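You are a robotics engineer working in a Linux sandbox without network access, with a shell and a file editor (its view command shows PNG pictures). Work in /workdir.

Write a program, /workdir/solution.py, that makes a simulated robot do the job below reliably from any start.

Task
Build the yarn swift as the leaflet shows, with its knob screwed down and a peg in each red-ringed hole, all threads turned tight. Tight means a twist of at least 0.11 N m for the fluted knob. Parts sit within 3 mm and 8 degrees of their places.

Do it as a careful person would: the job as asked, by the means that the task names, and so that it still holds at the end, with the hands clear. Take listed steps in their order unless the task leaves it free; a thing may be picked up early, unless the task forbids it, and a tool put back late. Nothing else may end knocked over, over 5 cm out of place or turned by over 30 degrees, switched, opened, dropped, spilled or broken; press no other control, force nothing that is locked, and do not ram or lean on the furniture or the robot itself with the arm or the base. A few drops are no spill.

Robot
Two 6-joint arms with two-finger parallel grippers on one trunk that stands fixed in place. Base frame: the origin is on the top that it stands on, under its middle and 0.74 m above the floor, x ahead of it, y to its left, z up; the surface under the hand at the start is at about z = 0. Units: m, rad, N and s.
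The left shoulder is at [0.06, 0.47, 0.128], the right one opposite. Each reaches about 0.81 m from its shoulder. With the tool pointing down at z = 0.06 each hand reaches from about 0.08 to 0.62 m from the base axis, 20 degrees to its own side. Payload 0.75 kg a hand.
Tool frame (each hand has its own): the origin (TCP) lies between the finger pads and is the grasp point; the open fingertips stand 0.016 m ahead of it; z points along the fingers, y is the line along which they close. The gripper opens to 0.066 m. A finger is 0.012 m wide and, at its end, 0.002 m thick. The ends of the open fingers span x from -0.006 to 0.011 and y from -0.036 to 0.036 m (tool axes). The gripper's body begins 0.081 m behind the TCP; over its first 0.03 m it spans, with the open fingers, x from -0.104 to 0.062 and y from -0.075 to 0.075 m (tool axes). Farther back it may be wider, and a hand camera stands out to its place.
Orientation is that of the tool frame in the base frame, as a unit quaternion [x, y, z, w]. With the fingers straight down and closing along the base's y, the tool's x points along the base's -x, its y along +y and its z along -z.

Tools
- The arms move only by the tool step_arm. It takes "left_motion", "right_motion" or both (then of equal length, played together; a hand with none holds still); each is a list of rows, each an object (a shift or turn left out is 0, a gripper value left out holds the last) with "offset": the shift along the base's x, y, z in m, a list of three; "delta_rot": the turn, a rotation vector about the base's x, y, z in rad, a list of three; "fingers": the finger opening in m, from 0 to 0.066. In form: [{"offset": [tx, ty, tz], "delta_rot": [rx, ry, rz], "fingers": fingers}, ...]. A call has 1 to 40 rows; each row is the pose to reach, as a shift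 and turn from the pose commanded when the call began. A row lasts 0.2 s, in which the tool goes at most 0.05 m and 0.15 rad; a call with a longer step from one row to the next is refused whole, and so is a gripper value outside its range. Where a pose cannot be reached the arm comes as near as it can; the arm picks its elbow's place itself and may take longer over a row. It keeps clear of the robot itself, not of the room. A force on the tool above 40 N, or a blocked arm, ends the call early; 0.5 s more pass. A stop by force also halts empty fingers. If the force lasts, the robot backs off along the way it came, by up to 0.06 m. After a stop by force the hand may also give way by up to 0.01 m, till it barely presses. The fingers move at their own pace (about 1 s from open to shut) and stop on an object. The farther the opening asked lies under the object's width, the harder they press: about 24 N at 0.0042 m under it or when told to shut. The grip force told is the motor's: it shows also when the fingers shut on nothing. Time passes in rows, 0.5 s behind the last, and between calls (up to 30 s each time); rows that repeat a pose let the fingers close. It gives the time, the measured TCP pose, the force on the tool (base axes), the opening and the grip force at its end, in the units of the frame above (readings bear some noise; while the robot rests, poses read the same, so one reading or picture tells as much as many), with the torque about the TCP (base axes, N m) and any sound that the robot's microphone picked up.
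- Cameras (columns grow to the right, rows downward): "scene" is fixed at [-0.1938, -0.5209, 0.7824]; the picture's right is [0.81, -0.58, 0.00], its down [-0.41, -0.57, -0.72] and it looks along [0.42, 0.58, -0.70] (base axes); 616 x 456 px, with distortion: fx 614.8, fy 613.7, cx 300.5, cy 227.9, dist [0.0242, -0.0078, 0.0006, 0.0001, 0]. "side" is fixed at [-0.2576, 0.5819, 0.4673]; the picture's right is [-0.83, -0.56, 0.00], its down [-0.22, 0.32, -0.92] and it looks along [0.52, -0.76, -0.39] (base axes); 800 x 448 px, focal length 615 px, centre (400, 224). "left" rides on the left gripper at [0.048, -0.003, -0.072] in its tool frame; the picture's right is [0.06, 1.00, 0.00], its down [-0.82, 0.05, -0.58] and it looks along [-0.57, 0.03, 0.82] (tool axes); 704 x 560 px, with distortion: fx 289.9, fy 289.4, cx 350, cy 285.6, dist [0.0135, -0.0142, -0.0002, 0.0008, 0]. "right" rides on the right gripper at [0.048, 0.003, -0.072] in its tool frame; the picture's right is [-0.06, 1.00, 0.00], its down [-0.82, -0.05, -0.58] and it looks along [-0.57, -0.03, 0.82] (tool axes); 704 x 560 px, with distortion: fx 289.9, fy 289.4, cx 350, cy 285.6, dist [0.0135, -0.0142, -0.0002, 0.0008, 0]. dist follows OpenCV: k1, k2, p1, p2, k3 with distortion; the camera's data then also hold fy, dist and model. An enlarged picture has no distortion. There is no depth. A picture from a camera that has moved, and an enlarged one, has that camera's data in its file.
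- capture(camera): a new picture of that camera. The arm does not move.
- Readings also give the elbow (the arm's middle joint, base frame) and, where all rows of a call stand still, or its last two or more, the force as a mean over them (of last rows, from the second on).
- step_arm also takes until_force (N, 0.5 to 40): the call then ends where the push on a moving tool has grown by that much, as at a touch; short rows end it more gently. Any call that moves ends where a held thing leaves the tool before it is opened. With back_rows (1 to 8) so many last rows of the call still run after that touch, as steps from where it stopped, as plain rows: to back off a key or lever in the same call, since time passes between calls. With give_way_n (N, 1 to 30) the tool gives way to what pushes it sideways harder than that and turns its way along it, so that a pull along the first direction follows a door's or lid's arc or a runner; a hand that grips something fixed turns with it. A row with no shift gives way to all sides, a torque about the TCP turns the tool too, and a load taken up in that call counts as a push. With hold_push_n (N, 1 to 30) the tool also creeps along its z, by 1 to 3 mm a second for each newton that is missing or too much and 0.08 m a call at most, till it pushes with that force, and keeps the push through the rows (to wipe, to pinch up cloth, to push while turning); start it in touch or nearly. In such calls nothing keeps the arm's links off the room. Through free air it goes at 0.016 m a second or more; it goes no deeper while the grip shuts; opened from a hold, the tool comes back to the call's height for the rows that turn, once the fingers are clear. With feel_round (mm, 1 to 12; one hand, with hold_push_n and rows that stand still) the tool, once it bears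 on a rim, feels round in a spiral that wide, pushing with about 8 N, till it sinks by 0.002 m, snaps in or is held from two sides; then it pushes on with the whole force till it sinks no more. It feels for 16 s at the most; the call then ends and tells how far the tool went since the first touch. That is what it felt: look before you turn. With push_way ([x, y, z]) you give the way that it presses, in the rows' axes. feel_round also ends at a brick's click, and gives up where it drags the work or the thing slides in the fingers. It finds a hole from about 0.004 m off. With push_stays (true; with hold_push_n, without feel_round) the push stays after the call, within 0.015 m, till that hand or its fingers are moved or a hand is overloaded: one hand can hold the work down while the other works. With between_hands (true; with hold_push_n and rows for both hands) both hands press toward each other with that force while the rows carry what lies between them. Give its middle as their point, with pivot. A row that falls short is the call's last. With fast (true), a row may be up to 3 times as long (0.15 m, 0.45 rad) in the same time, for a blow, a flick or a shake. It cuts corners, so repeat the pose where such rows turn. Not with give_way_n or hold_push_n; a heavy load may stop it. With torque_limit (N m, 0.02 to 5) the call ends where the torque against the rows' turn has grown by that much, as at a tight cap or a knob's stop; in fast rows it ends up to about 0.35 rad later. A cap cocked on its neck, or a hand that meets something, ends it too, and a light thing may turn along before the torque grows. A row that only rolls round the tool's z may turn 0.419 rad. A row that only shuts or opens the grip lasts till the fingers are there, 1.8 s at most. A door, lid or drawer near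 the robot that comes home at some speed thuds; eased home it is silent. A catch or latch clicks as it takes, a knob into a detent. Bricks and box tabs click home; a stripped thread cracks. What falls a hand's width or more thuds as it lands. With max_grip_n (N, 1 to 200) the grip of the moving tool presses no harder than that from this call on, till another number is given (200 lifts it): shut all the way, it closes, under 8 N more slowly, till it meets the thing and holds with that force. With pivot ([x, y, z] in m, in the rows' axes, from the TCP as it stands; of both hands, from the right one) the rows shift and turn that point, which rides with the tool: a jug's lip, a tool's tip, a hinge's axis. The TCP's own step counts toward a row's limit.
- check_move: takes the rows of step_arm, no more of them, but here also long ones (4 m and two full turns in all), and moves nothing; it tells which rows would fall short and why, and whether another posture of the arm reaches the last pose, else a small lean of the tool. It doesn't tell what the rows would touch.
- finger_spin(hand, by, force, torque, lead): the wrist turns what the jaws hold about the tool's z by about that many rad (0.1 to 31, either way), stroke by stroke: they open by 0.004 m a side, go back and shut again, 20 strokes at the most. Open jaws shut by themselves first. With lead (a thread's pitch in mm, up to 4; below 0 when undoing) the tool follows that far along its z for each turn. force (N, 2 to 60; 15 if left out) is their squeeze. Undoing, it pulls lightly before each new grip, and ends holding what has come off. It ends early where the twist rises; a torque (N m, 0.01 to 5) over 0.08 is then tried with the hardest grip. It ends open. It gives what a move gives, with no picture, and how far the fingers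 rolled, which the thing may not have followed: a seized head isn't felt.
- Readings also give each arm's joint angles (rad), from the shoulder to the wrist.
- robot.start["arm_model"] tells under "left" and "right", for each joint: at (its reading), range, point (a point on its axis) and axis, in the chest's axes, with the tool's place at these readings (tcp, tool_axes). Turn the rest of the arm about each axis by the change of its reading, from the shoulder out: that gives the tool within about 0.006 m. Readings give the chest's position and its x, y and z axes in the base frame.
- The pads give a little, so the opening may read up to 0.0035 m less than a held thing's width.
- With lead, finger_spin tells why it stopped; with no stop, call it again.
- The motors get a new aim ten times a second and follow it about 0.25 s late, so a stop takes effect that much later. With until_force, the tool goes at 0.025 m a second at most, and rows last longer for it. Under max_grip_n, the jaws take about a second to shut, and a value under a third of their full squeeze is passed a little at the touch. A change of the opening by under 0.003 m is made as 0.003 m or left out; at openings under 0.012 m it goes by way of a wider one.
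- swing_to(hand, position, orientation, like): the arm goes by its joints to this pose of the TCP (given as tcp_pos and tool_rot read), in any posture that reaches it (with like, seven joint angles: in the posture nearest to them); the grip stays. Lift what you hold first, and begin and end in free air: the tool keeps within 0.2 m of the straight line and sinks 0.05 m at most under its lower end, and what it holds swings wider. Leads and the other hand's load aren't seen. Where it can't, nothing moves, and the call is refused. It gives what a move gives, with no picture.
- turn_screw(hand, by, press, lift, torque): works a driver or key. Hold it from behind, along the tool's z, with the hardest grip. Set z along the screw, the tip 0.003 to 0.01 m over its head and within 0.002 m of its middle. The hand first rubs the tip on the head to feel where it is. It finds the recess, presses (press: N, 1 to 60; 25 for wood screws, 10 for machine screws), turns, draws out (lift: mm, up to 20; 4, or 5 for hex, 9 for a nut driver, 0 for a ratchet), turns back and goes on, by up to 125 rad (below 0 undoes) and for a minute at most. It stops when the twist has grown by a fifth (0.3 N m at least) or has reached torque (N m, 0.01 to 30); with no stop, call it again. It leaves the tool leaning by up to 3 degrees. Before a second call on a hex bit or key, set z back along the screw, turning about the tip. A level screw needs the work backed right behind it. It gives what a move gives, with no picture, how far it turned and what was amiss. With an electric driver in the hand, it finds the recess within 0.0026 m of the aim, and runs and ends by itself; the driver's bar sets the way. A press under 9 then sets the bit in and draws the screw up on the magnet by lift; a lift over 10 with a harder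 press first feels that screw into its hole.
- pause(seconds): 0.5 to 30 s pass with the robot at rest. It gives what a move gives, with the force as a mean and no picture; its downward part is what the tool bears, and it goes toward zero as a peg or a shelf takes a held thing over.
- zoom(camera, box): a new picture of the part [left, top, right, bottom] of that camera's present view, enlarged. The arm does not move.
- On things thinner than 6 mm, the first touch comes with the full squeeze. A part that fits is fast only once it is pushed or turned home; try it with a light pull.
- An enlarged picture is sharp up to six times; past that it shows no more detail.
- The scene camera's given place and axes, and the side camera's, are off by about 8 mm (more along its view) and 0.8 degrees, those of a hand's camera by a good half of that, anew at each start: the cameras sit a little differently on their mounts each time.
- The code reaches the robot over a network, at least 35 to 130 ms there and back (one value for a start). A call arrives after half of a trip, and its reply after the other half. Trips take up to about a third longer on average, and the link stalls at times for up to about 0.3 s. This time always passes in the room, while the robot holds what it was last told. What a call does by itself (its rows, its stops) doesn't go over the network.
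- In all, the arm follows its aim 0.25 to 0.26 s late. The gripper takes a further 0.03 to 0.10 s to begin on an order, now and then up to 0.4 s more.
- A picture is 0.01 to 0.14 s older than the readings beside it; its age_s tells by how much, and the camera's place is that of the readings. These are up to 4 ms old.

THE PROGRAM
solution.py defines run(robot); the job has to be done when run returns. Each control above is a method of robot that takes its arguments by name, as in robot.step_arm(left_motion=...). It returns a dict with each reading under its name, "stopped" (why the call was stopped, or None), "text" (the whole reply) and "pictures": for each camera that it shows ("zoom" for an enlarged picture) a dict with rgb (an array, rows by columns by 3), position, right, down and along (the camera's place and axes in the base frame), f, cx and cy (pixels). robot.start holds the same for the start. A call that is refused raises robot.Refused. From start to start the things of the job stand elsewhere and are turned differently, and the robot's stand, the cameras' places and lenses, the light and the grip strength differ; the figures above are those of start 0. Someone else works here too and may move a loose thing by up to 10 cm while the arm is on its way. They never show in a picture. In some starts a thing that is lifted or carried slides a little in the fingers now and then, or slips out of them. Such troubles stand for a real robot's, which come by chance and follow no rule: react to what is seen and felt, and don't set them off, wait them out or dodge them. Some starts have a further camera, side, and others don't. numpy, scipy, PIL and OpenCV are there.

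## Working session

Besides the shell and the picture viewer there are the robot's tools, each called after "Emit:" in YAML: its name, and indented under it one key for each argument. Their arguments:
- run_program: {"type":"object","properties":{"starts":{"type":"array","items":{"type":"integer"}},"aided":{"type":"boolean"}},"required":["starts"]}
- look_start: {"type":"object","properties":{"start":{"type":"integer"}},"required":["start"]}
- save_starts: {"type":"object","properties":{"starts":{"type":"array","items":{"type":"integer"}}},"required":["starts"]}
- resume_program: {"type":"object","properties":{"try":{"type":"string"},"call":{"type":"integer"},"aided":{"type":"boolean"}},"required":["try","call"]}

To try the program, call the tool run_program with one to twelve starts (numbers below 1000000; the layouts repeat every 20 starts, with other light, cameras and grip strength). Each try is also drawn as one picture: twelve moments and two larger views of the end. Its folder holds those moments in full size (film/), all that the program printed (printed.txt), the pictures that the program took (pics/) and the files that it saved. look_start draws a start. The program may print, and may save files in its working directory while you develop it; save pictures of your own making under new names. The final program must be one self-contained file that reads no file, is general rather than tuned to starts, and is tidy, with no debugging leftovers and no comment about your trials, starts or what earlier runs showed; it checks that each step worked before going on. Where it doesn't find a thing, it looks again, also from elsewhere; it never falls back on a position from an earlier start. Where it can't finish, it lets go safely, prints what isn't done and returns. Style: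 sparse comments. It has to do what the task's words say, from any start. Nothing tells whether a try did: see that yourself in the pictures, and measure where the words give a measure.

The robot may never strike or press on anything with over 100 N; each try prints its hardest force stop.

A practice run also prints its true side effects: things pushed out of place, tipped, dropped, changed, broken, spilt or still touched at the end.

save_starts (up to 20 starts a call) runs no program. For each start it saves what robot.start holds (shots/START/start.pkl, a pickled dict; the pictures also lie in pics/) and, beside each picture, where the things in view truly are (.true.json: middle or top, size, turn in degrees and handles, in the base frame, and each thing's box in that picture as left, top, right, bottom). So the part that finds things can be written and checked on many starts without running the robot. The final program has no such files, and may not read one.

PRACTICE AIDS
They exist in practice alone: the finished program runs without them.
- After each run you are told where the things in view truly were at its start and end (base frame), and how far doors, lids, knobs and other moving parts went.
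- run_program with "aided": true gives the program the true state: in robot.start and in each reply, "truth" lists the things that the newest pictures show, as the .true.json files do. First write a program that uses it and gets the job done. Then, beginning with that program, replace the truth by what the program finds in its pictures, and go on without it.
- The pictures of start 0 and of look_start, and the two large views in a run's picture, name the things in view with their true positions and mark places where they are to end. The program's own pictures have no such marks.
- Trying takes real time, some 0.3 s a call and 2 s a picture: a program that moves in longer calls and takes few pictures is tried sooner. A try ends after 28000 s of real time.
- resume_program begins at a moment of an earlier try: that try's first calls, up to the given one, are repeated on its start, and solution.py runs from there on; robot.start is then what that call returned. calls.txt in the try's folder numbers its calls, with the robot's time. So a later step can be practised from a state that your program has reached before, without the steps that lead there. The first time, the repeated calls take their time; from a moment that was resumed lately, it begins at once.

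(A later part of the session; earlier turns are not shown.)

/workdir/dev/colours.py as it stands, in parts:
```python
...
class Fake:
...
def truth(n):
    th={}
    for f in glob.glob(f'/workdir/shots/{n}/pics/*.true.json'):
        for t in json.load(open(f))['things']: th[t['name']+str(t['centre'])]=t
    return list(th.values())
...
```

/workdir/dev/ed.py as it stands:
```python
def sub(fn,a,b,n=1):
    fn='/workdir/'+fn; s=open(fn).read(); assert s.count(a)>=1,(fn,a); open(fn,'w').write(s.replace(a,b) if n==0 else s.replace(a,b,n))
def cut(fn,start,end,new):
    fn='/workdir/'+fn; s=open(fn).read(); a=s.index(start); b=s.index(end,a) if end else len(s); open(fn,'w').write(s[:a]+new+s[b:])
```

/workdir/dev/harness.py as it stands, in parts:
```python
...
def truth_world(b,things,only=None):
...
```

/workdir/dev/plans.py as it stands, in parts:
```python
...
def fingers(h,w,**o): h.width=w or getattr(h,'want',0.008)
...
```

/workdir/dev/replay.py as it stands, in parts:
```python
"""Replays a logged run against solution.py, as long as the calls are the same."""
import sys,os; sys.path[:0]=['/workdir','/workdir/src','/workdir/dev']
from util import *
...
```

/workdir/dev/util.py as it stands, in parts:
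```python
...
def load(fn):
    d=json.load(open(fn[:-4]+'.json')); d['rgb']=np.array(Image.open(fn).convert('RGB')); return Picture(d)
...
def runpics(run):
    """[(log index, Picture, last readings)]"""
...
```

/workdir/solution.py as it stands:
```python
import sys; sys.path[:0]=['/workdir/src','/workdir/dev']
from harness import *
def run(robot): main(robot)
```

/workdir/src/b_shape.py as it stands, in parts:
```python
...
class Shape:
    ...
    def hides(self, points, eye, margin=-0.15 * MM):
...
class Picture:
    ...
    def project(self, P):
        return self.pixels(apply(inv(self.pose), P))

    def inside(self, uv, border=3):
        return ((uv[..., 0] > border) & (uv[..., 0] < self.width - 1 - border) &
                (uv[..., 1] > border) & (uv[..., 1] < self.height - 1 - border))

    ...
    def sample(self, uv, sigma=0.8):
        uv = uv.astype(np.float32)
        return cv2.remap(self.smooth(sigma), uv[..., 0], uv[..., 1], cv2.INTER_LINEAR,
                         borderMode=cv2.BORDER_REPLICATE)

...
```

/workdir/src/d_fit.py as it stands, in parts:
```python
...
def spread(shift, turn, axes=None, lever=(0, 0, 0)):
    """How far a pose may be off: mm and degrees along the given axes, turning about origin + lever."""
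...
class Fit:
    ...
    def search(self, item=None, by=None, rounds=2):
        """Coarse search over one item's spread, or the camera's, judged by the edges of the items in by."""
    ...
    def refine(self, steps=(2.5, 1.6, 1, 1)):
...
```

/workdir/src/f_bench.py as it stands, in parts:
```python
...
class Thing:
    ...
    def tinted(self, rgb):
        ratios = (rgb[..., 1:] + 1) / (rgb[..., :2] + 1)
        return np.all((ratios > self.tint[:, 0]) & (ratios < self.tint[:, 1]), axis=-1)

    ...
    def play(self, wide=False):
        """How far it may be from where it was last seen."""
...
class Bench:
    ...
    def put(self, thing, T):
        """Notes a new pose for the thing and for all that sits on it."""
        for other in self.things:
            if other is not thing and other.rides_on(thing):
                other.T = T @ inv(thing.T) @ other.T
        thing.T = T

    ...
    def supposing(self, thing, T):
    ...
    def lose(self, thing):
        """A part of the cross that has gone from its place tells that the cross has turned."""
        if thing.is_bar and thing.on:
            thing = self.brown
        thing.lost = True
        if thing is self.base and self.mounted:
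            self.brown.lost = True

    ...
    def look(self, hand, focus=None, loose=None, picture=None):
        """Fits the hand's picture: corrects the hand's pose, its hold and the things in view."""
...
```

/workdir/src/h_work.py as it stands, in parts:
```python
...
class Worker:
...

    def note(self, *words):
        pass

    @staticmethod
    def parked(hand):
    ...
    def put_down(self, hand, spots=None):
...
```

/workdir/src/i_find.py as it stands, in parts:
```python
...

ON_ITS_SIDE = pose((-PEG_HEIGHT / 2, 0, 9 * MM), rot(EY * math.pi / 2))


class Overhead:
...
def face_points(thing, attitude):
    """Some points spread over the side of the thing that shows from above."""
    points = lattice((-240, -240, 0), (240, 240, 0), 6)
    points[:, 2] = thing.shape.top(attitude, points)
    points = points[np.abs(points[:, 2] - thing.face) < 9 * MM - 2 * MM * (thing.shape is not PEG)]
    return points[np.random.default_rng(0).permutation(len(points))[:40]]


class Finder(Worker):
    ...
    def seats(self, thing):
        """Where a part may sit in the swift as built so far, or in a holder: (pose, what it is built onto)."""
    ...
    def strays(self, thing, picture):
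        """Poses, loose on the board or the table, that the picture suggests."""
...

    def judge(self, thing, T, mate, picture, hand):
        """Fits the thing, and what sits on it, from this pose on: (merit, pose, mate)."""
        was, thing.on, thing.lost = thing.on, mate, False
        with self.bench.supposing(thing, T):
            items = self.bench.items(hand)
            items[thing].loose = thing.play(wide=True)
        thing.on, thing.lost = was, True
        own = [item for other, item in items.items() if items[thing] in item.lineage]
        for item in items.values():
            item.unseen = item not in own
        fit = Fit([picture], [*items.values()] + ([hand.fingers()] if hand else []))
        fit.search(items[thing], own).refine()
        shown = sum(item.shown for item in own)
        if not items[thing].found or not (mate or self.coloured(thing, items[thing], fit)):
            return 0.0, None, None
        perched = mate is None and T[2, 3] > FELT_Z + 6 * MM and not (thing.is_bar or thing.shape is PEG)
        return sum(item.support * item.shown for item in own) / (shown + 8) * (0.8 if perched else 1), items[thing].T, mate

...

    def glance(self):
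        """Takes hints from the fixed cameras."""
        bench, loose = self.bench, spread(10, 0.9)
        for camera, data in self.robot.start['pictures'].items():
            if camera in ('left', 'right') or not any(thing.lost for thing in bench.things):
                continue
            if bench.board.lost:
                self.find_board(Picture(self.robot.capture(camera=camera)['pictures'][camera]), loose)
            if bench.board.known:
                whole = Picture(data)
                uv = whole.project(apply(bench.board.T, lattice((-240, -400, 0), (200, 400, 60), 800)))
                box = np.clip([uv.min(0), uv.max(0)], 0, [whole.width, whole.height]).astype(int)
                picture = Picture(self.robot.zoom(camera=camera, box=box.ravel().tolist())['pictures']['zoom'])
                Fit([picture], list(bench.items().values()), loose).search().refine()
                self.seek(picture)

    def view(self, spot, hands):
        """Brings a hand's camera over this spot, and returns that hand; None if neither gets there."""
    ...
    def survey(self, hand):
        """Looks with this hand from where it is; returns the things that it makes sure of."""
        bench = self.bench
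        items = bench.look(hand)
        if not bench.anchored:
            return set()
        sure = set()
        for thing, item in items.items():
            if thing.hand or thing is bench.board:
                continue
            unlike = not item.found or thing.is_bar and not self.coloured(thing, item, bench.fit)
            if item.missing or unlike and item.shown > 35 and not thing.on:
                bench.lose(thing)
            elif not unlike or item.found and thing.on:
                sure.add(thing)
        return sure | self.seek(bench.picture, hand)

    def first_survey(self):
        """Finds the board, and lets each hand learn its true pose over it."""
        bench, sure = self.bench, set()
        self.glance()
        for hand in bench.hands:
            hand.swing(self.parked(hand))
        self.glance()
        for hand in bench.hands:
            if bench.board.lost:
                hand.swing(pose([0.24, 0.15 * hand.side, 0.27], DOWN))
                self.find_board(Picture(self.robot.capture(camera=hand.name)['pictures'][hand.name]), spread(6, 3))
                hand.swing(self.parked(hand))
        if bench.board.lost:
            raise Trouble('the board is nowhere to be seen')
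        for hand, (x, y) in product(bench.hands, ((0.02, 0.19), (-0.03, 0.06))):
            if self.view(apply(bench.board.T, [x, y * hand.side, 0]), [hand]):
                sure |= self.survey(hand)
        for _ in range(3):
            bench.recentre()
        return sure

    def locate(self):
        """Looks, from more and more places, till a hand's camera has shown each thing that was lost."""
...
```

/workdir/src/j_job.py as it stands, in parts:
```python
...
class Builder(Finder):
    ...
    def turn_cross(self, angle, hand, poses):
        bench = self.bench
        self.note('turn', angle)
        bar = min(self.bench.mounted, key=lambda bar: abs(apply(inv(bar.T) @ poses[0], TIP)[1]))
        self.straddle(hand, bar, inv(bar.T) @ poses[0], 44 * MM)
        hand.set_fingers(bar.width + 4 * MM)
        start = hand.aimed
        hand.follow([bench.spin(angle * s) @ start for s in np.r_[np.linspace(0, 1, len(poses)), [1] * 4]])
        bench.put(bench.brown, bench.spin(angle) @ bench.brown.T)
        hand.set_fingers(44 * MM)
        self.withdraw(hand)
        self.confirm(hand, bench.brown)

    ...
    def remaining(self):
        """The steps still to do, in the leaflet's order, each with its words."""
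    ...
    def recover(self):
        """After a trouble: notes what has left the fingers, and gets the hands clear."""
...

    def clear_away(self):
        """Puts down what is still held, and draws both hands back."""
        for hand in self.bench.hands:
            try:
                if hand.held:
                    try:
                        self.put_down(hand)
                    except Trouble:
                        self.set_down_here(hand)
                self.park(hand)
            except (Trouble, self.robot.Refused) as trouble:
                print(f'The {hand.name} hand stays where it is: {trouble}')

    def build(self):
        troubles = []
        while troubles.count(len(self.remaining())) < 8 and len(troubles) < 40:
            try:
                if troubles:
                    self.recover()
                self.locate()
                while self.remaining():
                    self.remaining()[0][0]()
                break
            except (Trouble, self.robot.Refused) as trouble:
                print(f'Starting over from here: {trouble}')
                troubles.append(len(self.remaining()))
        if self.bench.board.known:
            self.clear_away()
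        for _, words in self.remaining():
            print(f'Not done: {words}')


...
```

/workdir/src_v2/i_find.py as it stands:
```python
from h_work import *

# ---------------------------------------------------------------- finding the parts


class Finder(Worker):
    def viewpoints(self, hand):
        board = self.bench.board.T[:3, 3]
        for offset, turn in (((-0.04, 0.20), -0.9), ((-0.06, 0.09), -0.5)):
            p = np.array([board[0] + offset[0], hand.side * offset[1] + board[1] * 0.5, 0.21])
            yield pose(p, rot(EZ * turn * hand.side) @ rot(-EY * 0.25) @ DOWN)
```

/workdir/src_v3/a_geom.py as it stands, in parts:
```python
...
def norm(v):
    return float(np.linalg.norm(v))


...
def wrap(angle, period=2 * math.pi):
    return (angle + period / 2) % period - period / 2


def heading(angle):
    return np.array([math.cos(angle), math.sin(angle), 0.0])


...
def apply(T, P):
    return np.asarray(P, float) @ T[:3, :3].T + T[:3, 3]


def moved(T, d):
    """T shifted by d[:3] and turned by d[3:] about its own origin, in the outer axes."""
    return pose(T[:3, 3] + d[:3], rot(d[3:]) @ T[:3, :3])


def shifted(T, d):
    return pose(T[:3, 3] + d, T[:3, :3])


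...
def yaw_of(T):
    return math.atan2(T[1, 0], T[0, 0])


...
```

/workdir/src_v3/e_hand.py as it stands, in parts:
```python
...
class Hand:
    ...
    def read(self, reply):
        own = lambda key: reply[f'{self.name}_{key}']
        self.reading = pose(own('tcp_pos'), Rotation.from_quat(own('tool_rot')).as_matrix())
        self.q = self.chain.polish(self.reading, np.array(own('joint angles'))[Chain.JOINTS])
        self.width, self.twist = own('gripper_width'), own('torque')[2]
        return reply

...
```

```bash
cd /workdir/dev; cat > /tmp/e.py <<'E'
import sys; sys.path.insert(0,'/workdir/dev')
from ed import *
F='src/i_find.py'
sub(F,"rot(EY * math.pi / 2))\n","rot(EY * math.pi / 2))\nGuess = namedtuple('Guess', 'T mate weight loose', defaults=(None, 1.0, None))\n")
cut(F,"    def judge(self","    def glance(self",'''    def guesses(self, thing, picture):
        """A lost part may sit in a seat, stick in the one that it was last seen at, or lie about."""
        bench, last = self.bench, thing.T
        taken = [other.T[:3, 3] for other in bench.pegs if other.known and thing.shape is PEG]
        guesses = [Guess(T, mate) for T, mate in self.seats(thing) if all(norm(T[:3, 3] - p) > 0.01 for p in taken)]
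        if thing.on and thing.is_bar:
            return guesses
        lean = 12 if thing.shape is PEG else 4
        for seat in [guess.T for guess in guesses if last is not None]:
            if norm(gap(seat, last)[:2]) < 30 * MM and abs(wrap(yaw_of(seat) - yaw_of(last))) * thing.is_bar < 10 * DEG:
                guesses.append(Guess(shifted(seat, EZ * 7 * MM), None, 0.9, spread((1.5, 1.5, 6), (lean, lean, 6 * thing.is_bar))))
        if thing is bench.base and bench.washer.on:
            return [Guess(T, None, 1.25) for T in [last] + self.strays(thing, picture)]
        unlikely = lambda T: thing.shape is PEG or T[2, 3] > FELT_Z + 6 * MM and not thing.is_bar
        return guesses + [Guess(T, None, 0.8 if unlikely(T) else 1.0) for T in self.strays(thing, picture)]

    def judge(self, thing, guess, picture, hand):
        """Fits the thing, and what sits on it, from this guess on: (merit, pose, mate)."""
        was, thing.on, thing.lost = thing.on, guess.mate, False
        with self.bench.supposing(thing, guess.T):
            items = self.bench.items(hand)
            item = items[thing]
            item.loose = thing.play(wide=True) if guess.loose is None else guess.loose
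        thing.on, thing.lost = was, True
        own = [other for other in items.values() if item in other.lineage]
        for other in items.values():
            other.unseen = other not in own
        fit = Fit([picture], [*items.values()] + ([hand.fingers()] if hand else []))
        fit.search(item, own).refine()
        if item.shown < 26 or not (guess.mate or self.coloured(thing, item, fit) and self.ringed(thing, item, fit)):
            return 0.0, None, None
        merit = sum(other.support * other.shown for other in own) / (sum(other.shown for other in own) + 8)
        return merit * guess.weight, item.T, guess.mate

    @staticmethod
    def colours(item, points, fit):
        """The colours at those of the item's points that show."""
        picture, points = fit.pictures[0], apply(item.T, points)
        keep = picture.inside(picture.project(points))
        for other in fit.items:
            if other is not item:
                keep &= ~other.shape.hides(apply(inv(other.T), points), apply(inv(other.T), fit.camera[:3, 3]))
        return picture.sample(picture.project(points)[None])[0][keep]

    def coloured(self, thing, item, fit):
        points = np.outer(np.arange(30, 90, 6), EZ * MM) if thing.shape is PEG else face_points(thing, np.eye(4))
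        rgb = self.colours(item, points, fit)
        return len(rgb) > 0 and thing.tinted(rgb).mean() > 0.5

    def ringed(self, thing, item, fit):
        """Whether a bar shows one of its red rings."""
        if not thing.is_bar:
            return True
        ring = np.array([heading(k * 30 * DEG) * 8 * MM + EZ * BAR_HEIGHT for k in range(12)])
        greenness = lambda rgb: np.median((rgb[:, 1] + 1) / (rgb[:, 0] + 1)) if len(rgb) > 4 else math.nan
        for end in (-EX, EX):
            red, wood = (greenness(self.colours(item, P, fit)) for P in (ring + end * RING_AT, ring + end * 65 * MM))
            if red < 0.85 * wood:
                return True
        return False

    def seek(self, picture, hand=None):
        """Looks for the lost things in a picture whose camera has been fitted; returns those found."""
        bench, found = self.bench, set()
        for thing in bench.things[1:]:
            if thing.lost:
                merit, T, mate = max((self.judge(thing, guess, picture, hand) for guess in self.guesses(thing, picture)),
                                     key=lambda verdict: verdict[0], default=(0.0, None, None))
                self.note('seek', thing, merit, T, hand)
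                if merit > 0.5:
                    bench.put(thing, T)
                    thing.lost, thing.on = False, mate
                    found.add(thing)
        return found

''')
sub(F,'''            if item.missing or unlike and item.shown > 35 and not thing.on:
                bench.lose(thing)
            elif not unlike or item.found and thing.on:
                sure.add(thing)''','''            built = thing.on or thing is bench.base and bench.washer.on
            if item.missing or unlike and item.shown > 35 and not built:
                bench.lose(thing)
            elif not unlike or item.found and built:
                sure.add(thing)''')
sub(F,'''        bench, sure = self.bench, set()
        self.glance()''','''        bench = self.bench
        self.glance()''')
sub(F,'''        for hand, (x, y) in product(bench.hands, ((0.02, 0.19), (-0.03, 0.06))):
            if self.view(apply(bench.board.T, [x, y * hand.side, 0]), [hand]):
                sure |= self.survey(hand)
        for _ in range(3):
''','''        sure = self.look_over()
        for _ in range(3):
''')
sub(F,'''    def first_survey(self):''','''    def look_over(self):
        sure = set()
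        for hand, (x, y) in product(self.bench.hands, ((0.02, 0.19), (-0.03, 0.06))):
            if self.view(apply(self.bench.board.T, [x, y * hand.side, 0]), [hand]):
                sure |= self.survey(hand)
        return sure

    def first_survey(self):''')
F='src/f_bench.py'
sub(F,'''        if thing.is_bar and thing.on:
            thing = self.brown
''','''        if thing is self.washer and self.mounted:
            thing = self.base
        if thing.is_bar and thing.on:
            thing = self.brown
''')
sub(F,'''"""A part of the cross that has gone from its place tells that the cross has turned."""''','''"""A built-in part that has gone from its place tells that the cross has turned, or the base has moved."""''')
F='src/j_job.py'
sub(F,'''    def clear_away(self):''','''    def start_afresh(self):
        """When a trouble comes again: empties the hands and looks everything over."""
        for hand in self.bench.hands:
            if hand.held:
                self.put_down(hand)
        self.look_over()

    def clear_away(self):''')
cut(F,"        troubles = []\n","        if self.bench.board.known:\n            self.clear",'''        troubles = []
        while [left for left, _ in troubles].count(len(self.remaining())) < 10 and len(troubles) < 40:
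            try:
                if troubles:
                    self.recover()
                self.locate()
                if troubles[-2:-1] == troubles[-1:] != []:
                    self.start_afresh()
                    self.locate()
                while self.remaining():
                    self.remaining()[0][0]()
                break
            except (Trouble, self.robot.Refused) as trouble:
                print(f'Starting over from here: {trouble}')
                troubles.append((len(self.remaining()), str(trouble)))
''')
E
python /tmp/e.py; cat det.py fp.py replay.py
```

```text
"""Detector on the start pictures of the fixed cameras."""
from colours import *
import time
def err(t,ref):
    return norm((t.T[:3,3]-ref.T[:3,3])[:2])/MM
def nt(s,kind,*a):
    if kind=='seek': M[a[0]]=a[1]
Worker.note=nt
for n in map(int,sys.argv[2:]) if sys.argv[2:] else list(range(20))+list(range(40,60)):
    r=Fake(n); cam=sys.argv[1]; t0=time.time(); M={}
    if cam not in r.start['pictures']: continue
    F=Finder(r); b=F.bench; ref=Bench(r); truth_world(ref,truth(n))
    pic=Picture(r.start['pictures'][cam]); F.find_board(pic,spread(10,0.9))
    if b.board.lost: print(n,'NO BOARD'); continue
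    F.seek(pic); S=ref.board.T@inv(b.board.T); out=[]
    for t,u in zip(b.things[1:6],ref.things[1:6]):
        if t.lost: out.append('%s --(%.2f)'%(t.name[:3],M[t]))
        else:
            g=gap(S@t.T,u.T); e=norm(g[:3])/MM
            out.append('%s %s%.0f(%.2f)'%(t.name[:3],'!!'*(e>12),e,M[t])+(' t%.0f/%.0f'%(tilt_of(t.T)/DEG,tilt_of(u.T)/DEG) if t.is_bar and max(tilt_of(t.T),tilt_of(u.T))>2*DEG else ''))
    print(n,'board %.0fmm'%err(b.board,ref.board),'|'.join(out),'%.1fs'%(time.time()-t0),flush=True)
"""True and false merits in hand pictures."""
from colours import *
M={}
def nt(s,kind,*a):
    if kind=='seek': M[a[0]]=a[1:3]
Worker.note=nt
import copy
R={'knob':([],[]),'washer':([],[]),'peg':([],[])}
def test(F,h,pic,tag):
    b=F.bench; items=b.look(h,picture=pic)
    if not b.anchored: return
    for t in (b.knob,b.washer,b.pegs[0]):
        T=t.T; seen=items[t].shown
        if t.shape is not PEG:
            t.lost=True; F.seek(pic,h); m,Q=M[t]
            if seen>25: R[t.name][0].append((round(m,2) if Q is not None and norm(gap(Q,T)[:3])<0.008 else 0,tag,seen))
            t.T=T; t.lost=False; t.on=None
        x=copy.copy(t); x.lost=True; b.things.append(x); F.seek(pic,h); b.things.pop(); m,Q=M[x]
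        if Q is not None and (t.shape is not PEG or tilt_of(Q)>1): R[t.name][1].append((round(m,2),tag,(Q[:3,3]*1e3).round().astype(int).tolist()))
for run in sorted(glob.glob('/workdir/runs/02[57]_start*')):
    n=int(run.split('start')[1]); L=pickle.load(open(run+'/log.pkl','rb')); r=Fake(n%20); st=L[0][2]
    for c,p in st['pictures'].items(): p['rgb']=np.array(Image.open(f'{run}/pics/000_{c}.png').convert('RGB'))
    r.start=st; F=Finder(r); truth_world(F.bench,truth(n%20)); k=0
    for i,fn,kw,last in runpics(run):
        cam=fn[:-4].split('_')[-1]
        if cam in('left','right') and k<5:
            h=F.bench.hands[cam=='right']; h.read(last); test(F,h,load(fn),'%d/%s'%(n,os.path.basename(fn)[:5])); k+=1
for k,(t,f) in R.items(): print(k,'true',len(t),sorted(t)[:12],np.median([x[0] for x in t]) if t else '','\n  false',sorted(f)[::-1][:10])
"""Replays a logged run against solution.py, as long as the calls are the same."""
import sys,os; sys.path[:0]=['/workdir','/workdir/src','/workdir/dev']
from util import *
class End(BaseException): pass
class Replay:
    class Refused(Exception): pass
    def __init__(s,run):
        s.L=pickle.load(open(run+'/log.pkl','rb')); s.k=0
        fs=sorted(glob.glob(run+'/pics/*.png'),key=lambda f:int(os.path.basename(f).split('_')[0]))
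        s.files=[f for f in fs if not os.path.basename(f).startswith('000')]; s.n=0
        s.start=s.L[0][2]
        for c,p in s.start['pictures'].items(): p['rgb']=np.array(Image.open(f'{run}/pics/000_{c}.png').convert('RGB'))
    def __getattr__(s,name):
        def f(**k):
            s.k+=1
            if s.k>=len(s.L) or s.L[s.k][0]!=name: raise End(f'call {s.k}: {name}')
            r=s.L[s.k][2]
            for c,p in r['pictures'].items(): p['rgb']=np.array(Image.open(s.files[s.n]).convert('RGB')); s.n+=1
            return r
        return f
def replay(run):
    run=os.path.abspath(run); import solution
    os.makedirs('/tmp/replay',exist_ok=True); os.chdir('/tmp/replay')
    try: solution.run(Replay(run))
    except End as e: print('replay ended',e)
if __name__=='__main__': replay(sys.argv[1])
```

```bash
cd /workdir/dev; cat > fp2.py <<'E'
"""True and false merits of bars in hand pictures."""
from colours import *
M={}
def nt(s,kind,*a):
    if kind=='seek': M[a[0]]=a[1:3]
Worker.note=nt
import copy
R={'brown bar':([],[]),'pale bar':([],[])}
def test(F,h,pic,tag):
    b=F.bench; items=b.look(h,picture=pic)
    if not b.anchored: return
    for t in (b.brown,b.pale):
        T=t.T; seen=items[t].shown
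        t.lost=True; t.T=None; F.seek(pic,h); m,Q=M[t]
        if seen>60: R[t.name][0].append((round(m,2) if Q is not None and norm(gap(Q,T)[:3])<0.008 else 0 if m<0.5 else -round(m,2),tag,seen))
        t.T=T; t.lost=False; t.on=None
        x=copy.copy(t); x.lost=True; b.things.append(x); F.seek(pic,h); b.things.pop(); m,Q=M[x]
        if Q is not None: R[t.name][1].append((round(m,2),tag,(Q[:3,3]*1e3).round().astype(int).tolist()))
for run in sorted(glob.glob('/workdir/runs/%s_start*'%sys.argv[1])):
    n=int(run.split('start')[1]); L=pickle.load(open(run+'/log.pkl','rb')); r=Fake(n%20); st=L[0][2]
    for c,p in st['pictures'].items(): p['rgb']=np.array(Image.open(f'{run}/pics/000_{c}.png').convert('RGB'))
    r.start=st; F=Finder(r); truth_world(F.bench,truth(n%20)); k=0
    for i,fn,kw,last in runpics(run):
        cam=fn[:-4].split('_')[-1]
        if cam in('left','right') and k<4:
            h=F.bench.hands[cam=='right']; h.read(last); test(F,h,load(fn),'%d/%s'%(n,os.path.basename(fn)[:5])); k+=1
for k,(t,f) in R.items(): print(k,'true',len(t),sorted(t)[:12],np.median([x[0] for x in t]) if t else '','\n  false',sorted(f)[::-1][:10])
E
(timeout 560 python det.py scene 0 1 2 3 4 5 6 7 8 9 10 11 12 13 14 15 16 17 18 19 > /tmp/p1.txt 2>&1 &  timeout 560 python fp2.py 030 > /tmp/p2.txt 2>&1; wait); cat /tmp/p1.txt /tmp/p2.txt
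```

```text
0 board 7mm bas 1(0.76)|bro 0(0.87)|pal 1(0.88)|was --(0.00)|kno 1(0.70) 7.1s
1 board 10mm bas 0(0.83)|bro 3(0.82)|pal 4(0.90)|was --(0.00)|kno 1(0.71) 6.6s
2 board 2mm bas 0(0.80)|bro 2(0.72)|pal 2(0.87) t3/0|was --(0.00)|kno --(0.31) 7.6s
3 board 11mm bas 0(0.82)|bro 1(0.87) t11/11|pal 1(0.87)|was --(0.00)|kno 1(0.65) 7.2s
4 board 13mm bas 1(0.85)|bro 1(0.84)|pal 1(0.91)|was --(0.00)|kno --(0.47) 7.4s
5 board 8mm bas 0(0.79)|bro 5(0.88)|pal 1(0.92)|was --(0.00)|kno 1(0.72) 7.6s
6 board 2mm bas 1(0.81)|bro 1(0.86) t7/7|pal 1(0.86)|was --(0.00)|kno 1(0.72) 7.4s
7 board 7mm bas 0(0.81)|bro 1(0.79)|pal 3(0.88)|was --(0.00)|kno 1(0.66) 7.1s
8 board 1mm bas 1(0.81)|bro 0(0.87)|pal 2(0.88)|was --(0.00)|kno 1(0.64) 7.2s
9 board 13mm bas 0(0.83)|bro 0(0.81)|pal 2(0.90)|was --(0.00)|kno 1(0.68) 6.9s
10 board 13mm bas 1(0.83)|bro 2(0.79) t9/12|pal 3(0.86)|was --(0.00)|kno --(0.00) 6.7s
11 board 15mm bas 0(0.77)|bro 1(0.80) t3/2|pal 3(0.87) t3/0|was --(0.00)|kno --(0.37) 7.4s
12 board 8mm bas 1(0.81)|bro 1(0.81) t5/7|pal 1(0.85)|was --(0.00)|kno 1(0.69) 7.8s
13 board 20mm bas 0(0.77)|bro 2(0.85)|pal 1(0.79)|was --(0.00)|kno 1(0.70) 7.5s
14 board 10mm bas 1(0.84)|bro 1(0.87)|pal 2(0.81)|was --(0.00)|kno 1(0.71) 7.4s
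15 board 12mm bas 1(0.79)|bro 3(0.84)|pal 1(0.88)|was --(0.00)|kno 1(0.69) 7.1s
16 board 6mm bas 1(0.74)|bro 2(0.87) t10/7|pal 2(0.86)|was --(0.00)|kno --(0.37) 6.9s
17 board 12mm bas 0(0.83)|bro 1(0.83) t7/8|pal 4(0.87)|was --(0.00)|kno 1(0.72) 6.7s
18 board 11mm bas 0(0.75)|bro 1(0.82)|pal 2(0.77)|was --(0.00)|kno --(0.00) 7.2s
19 board 5mm bas 0(0.80)|bro 0(0.88)|pal 1(0.88)|was --(0.00)|kno --(0.39) 6.4s
brown bar true 22 [(0, '104/019_r', 105), (0, '88/017_r', 73), (0, '89/013_l', 153), (0, '90/011_l', 129), (0, '91/010_l', 82), (0, '93/010_l', 202), (0, '95/010_l', 64), (0, '97/012_l', 95), (0, '99/011_l', 157), (np.float64(0.66), '94/018_r', 112), (np.float64(0.75), '88/011_l', 186), (np.float64(0.78), '90/019_r', 105)] 0.765 
  false [(np.float64(0.89), '98/019_r', [170, 30, 15]), (np.float64(0.88), '93/018_r', [236, -2, 14]), (np.float64(0.85), '95/018_r', [197, 161, 15]), (np.float64(0.84), '88/019_r', [136, 49, 13]), (np.float64(0.83), '89/021_r', [205, -23, 18]), (np.float64(0.82), '104/017_r', [235, -249, 7]), (np.float64(0.73), '88/011_l', [136, 52, 15]), (np.float64(0.71), '90/019_r', [137, -48, 18]), (np.float64(0.66), '97/020_r', [139, 137, 12]), (np.float64(0.58), '98/011_l', [174, 38, 21])]
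pale bar true 47 [(0, '104/019_r', 91), (0, '91/010_l', 149), (0, '94/008_l', 102), (0, '96/016_r', 69), (0, '96/018_r', 74), (0, '97/009_l', 114), (0, '98/017_r', 105), (np.float64(0.79), '95/008_l', 90), (np.float64(0.82), '94/010_l', 111), (np.float64(0.84), '90/019_r', 163), (np.float64(0.85), '88/017_r', 93), (np.float64(0.87), '95/010_l', 106)] 0.91 
  false [(np.float64(0.95), '93/008_l', [475, 0, 11]), (np.float64(0.94), '97/018_r', [420, 55, 12]), (np.float64(0.93), '99/017_r', [424, -1, 11]), (np.float64(0.93), '88/009_l', [375, 51, 11]), (np.float64(0.91), '91/018_r', [474, -51, 12]), (np.float64(0.91), '89/019_r', [474, 49, 13]), (np.float64(0.86), '90/017_r', [424, -51, 13]), (np.float64(0.82), '93/016_r', [473, -2, 13]), (np.float64(0.81), '98/019_r', [418, 102, 15]), (np.float64(0.81), '94/016_r', [475, 3, 13])]
```

```bash
cd /workdir/dev; cat > fp3.py <<'E'
from colours import *
def test(F,h,pic,tag):
    b=F.bench; items=b.look(h,picture=pic)
    if not b.anchored: return
    for t in (b.brown,b.pale):
        item=items[t]
        if item.shown<60: continue
        ring = np.array([heading(k * 30 * DEG) * 8 * MM + EZ * BAR_HEIGHT for k in range(12)])
        g = lambda rgb: np.median((rgb[:, 1] + 1) / (rgb[:, 0] + 1)) if len(rgb) > 4 else math.nan
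        v=[[g(F.colours(item,P,b.fit)) for P in (ring+e*RING_AT,ring+e*65*MM)] for e in (-EX,EX)]
        R[t.name].append('%s %d %.2f:'%(tag,item.shown,item.support)+' '.join('%.2f/%.2f'%tuple(x) for x in v))
R={'brown bar':[],'pale bar':[]}
for run in sorted(glob.glob('/workdir/runs/%s_start*'%sys.argv[1])):
    n=int(run.split('start')[1]); L=pickle.load(open(run+'/log.pkl','rb')); r=Fake(n%20); st=L[0][2]
    for c,p in st['pictures'].items(): p['rgb']=np.array(Image.open(f'{run}/pics/000_{c}.png').convert('RGB'))
    r.start=st; F=Finder(r); truth_world(F.bench,truth(n%20)); k=0
    for i,fn,kw,last in runpics(run):
        cam=fn[:-4].split('_')[-1]
        if cam in('left','right') and k<4:
            h=F.bench.hands[cam=='right']; h.read(last); test(F,h,load(fn),'%d/%s'%(n,os.path.basename(fn)[:5])); k+=1
print(' | '.join(R['brown bar'])); print(' | '.join(R['pale bar'][:20]))
E
python fp3.py 030
```

```text
104/017_r 148 0.94:0.53/0.64 nan/nan | 104/019_r 105 0.96:0.60/0.67 nan/nan | 88/011_l 186 0.77:nan/0.63 0.45/0.66 | 88/017_r 73 0.93:nan/nan nan/0.63 | 88/019_r 184 0.89:0.31/0.60 nan/0.62 | 89/013_l 153 0.89:0.69/0.71 nan/0.67 | 89/021_r 113 0.88:nan/nan 0.28/0.60 | 90/011_l 129 0.75:nan/nan 0.58/0.66 | 90/019_r 105 0.75:0.28/0.58 nan/nan | 91/010_l 82 0.69:nan/0.60 nan/0.62 | 91/020_r 90 0.76:0.33/0.61 nan/nan | 93/010_l 202 0.88:nan/0.58 0.64/0.66 | 93/018_r 181 0.92:0.28/0.56 nan/nan | 94/010_l 99 0.84:nan/nan 0.28/0.57 | 94/018_r 112 0.70:nan/nan 0.33/0.61 | 95/010_l 64 0.93:nan/nan 0.28/nan | 95/018_r 166 0.92:nan/nan 0.33/0.59 | 97/012_l 95 0.52:nan/nan 0.38/nan | 97/020_r 148 0.54:nan/0.58 0.28/0.59 | 98/011_l 183 0.85:0.51/0.65 nan/0.63 | 98/019_r 159 0.89:nan/nan 0.30/0.60 | 99/011_l 157 0.92:nan/0.61 0.80/0.71
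104/011_l 173 0.91:0.42/0.88 0.69/0.96 | 104/017_r 161 0.94:nan/0.75 0.39/0.78 | 104/019_r 91 1.00:nan/0.75 nan/0.79 | 88/009_l 166 0.98:0.39/nan 0.56/0.84 | 88/011_l 163 0.96:nan/0.82 0.55/0.84 | 88/017_r 93 0.90:nan/nan 0.39/0.83 | 88/019_r 167 0.95:0.44/0.81 nan/0.83 | 89/011_l 174 0.99:0.43/nan 0.67/0.90 | 89/013_l 186 0.95:nan/0.83 0.61/0.87 | 89/019_r 168 1.00:0.37/0.79 0.40/nan | 89/021_r 158 0.95:0.51/0.79 nan/0.81 | 90/009_l 155 0.87:0.39/0.80 0.53/0.82 | 90/011_l 175 0.95:0.45/0.79 0.56/0.80 | 90/017_r 191 0.90:0.38/0.79 0.40/0.81 | 90/019_r 163 0.83:0.49/0.79 nan/0.80 | 91/010_l 149 0.99:0.38/nan 0.49/nan | 91/012_l 178 0.94:nan/0.81 0.53/0.82 | 91/018_r 146 0.98:0.40/0.83 0.40/nan | 91/020_r 163 0.94:0.47/0.83 nan/0.84 | 93/008_l 192 0.99:0.36/nan 0.52/0.79
```

```bash
cd /workdir/dev; cat > /tmp/e.py <<'E'
import sys; sys.path.insert(0,'/workdir/dev')
from ed import *
F='src/i_find.py'
cut(F,"    def ringed(self","    def seek(self",'''    def ringed(self, item, fit):
        """Whether a bar shows one of its red rings."""
        ring = np.array([heading(k * 30 * DEG) * 8 * MM + EZ * BAR_HEIGHT for k in range(12)])
        rings = [self.colours(item, ring + end * RING_AT, fit) for end in (-EX, EX)]
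        return any(np.sum(rgb[:, 1] < 0.5 * rgb[:, 0]) > 4 for rgb in rings)

''')
sub(F," or self.coloured(thing, item, fit) and self.ringed(thing, item, fit)):"," or self.coloured(thing, item, fit)):")
sub(F,'''        return merit * guess.weight, item.T, guess.mate''','''        plain = thing.is_bar and not guess.mate and not self.ringed(item, fit)
        return merit * guess.weight * (0.7 if plain else 1), item.T, guess.mate''')
E
python /tmp/e.py
cat > build.py <<'E'
"""Concatenates src/*.py into one file."""
import glob,re,sys
parts=[]
for f in sorted(glob.glob('/workdir/src/*.py')):
    s=open(f).read()
    s=re.sub(r'^from [a-j]_\w+ import \*\n+','',s)
    s=s.replace("    def note(self, *words):\n        pass\n\n","")
    s=''.join(l for l in s.splitlines(True) if not l.strip().startswith('self.note('))
    parts.append(s.strip('\n'))
head='''"""Builds the yarn swift: washer, brown bar, pale bar, knob, four pegs.

Shapes of the parts are fitted to the edges in the pictures. Each picture of a hand's camera corrects the map, the
true pose of that hand and the place of the part in its fingers.
"""
'''
open(sys.argv[1] if sys.argv[1:] else '/workdir/solution.py','w').write(head+'\n\n\n'.join(parts)+'\n')
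E
cp ../solution.py stub.py; python build.py /tmp/s.py; wc /tmp/s.py; grep -n "note" /tmp/s.py; cd /tmp; python -c "import s"; python -m pyflakes s.py 2>&1 | head; awk 'length>120' s.py | wc -l; awk 'length>130' s.py | wc -l
```

```text
 1965 11761 94481 /tmp/s.py
1910:        """After a trouble: notes what has left the fingers, and gets the hands clear."""
python3.13: No module named pyflakes
18
4
```

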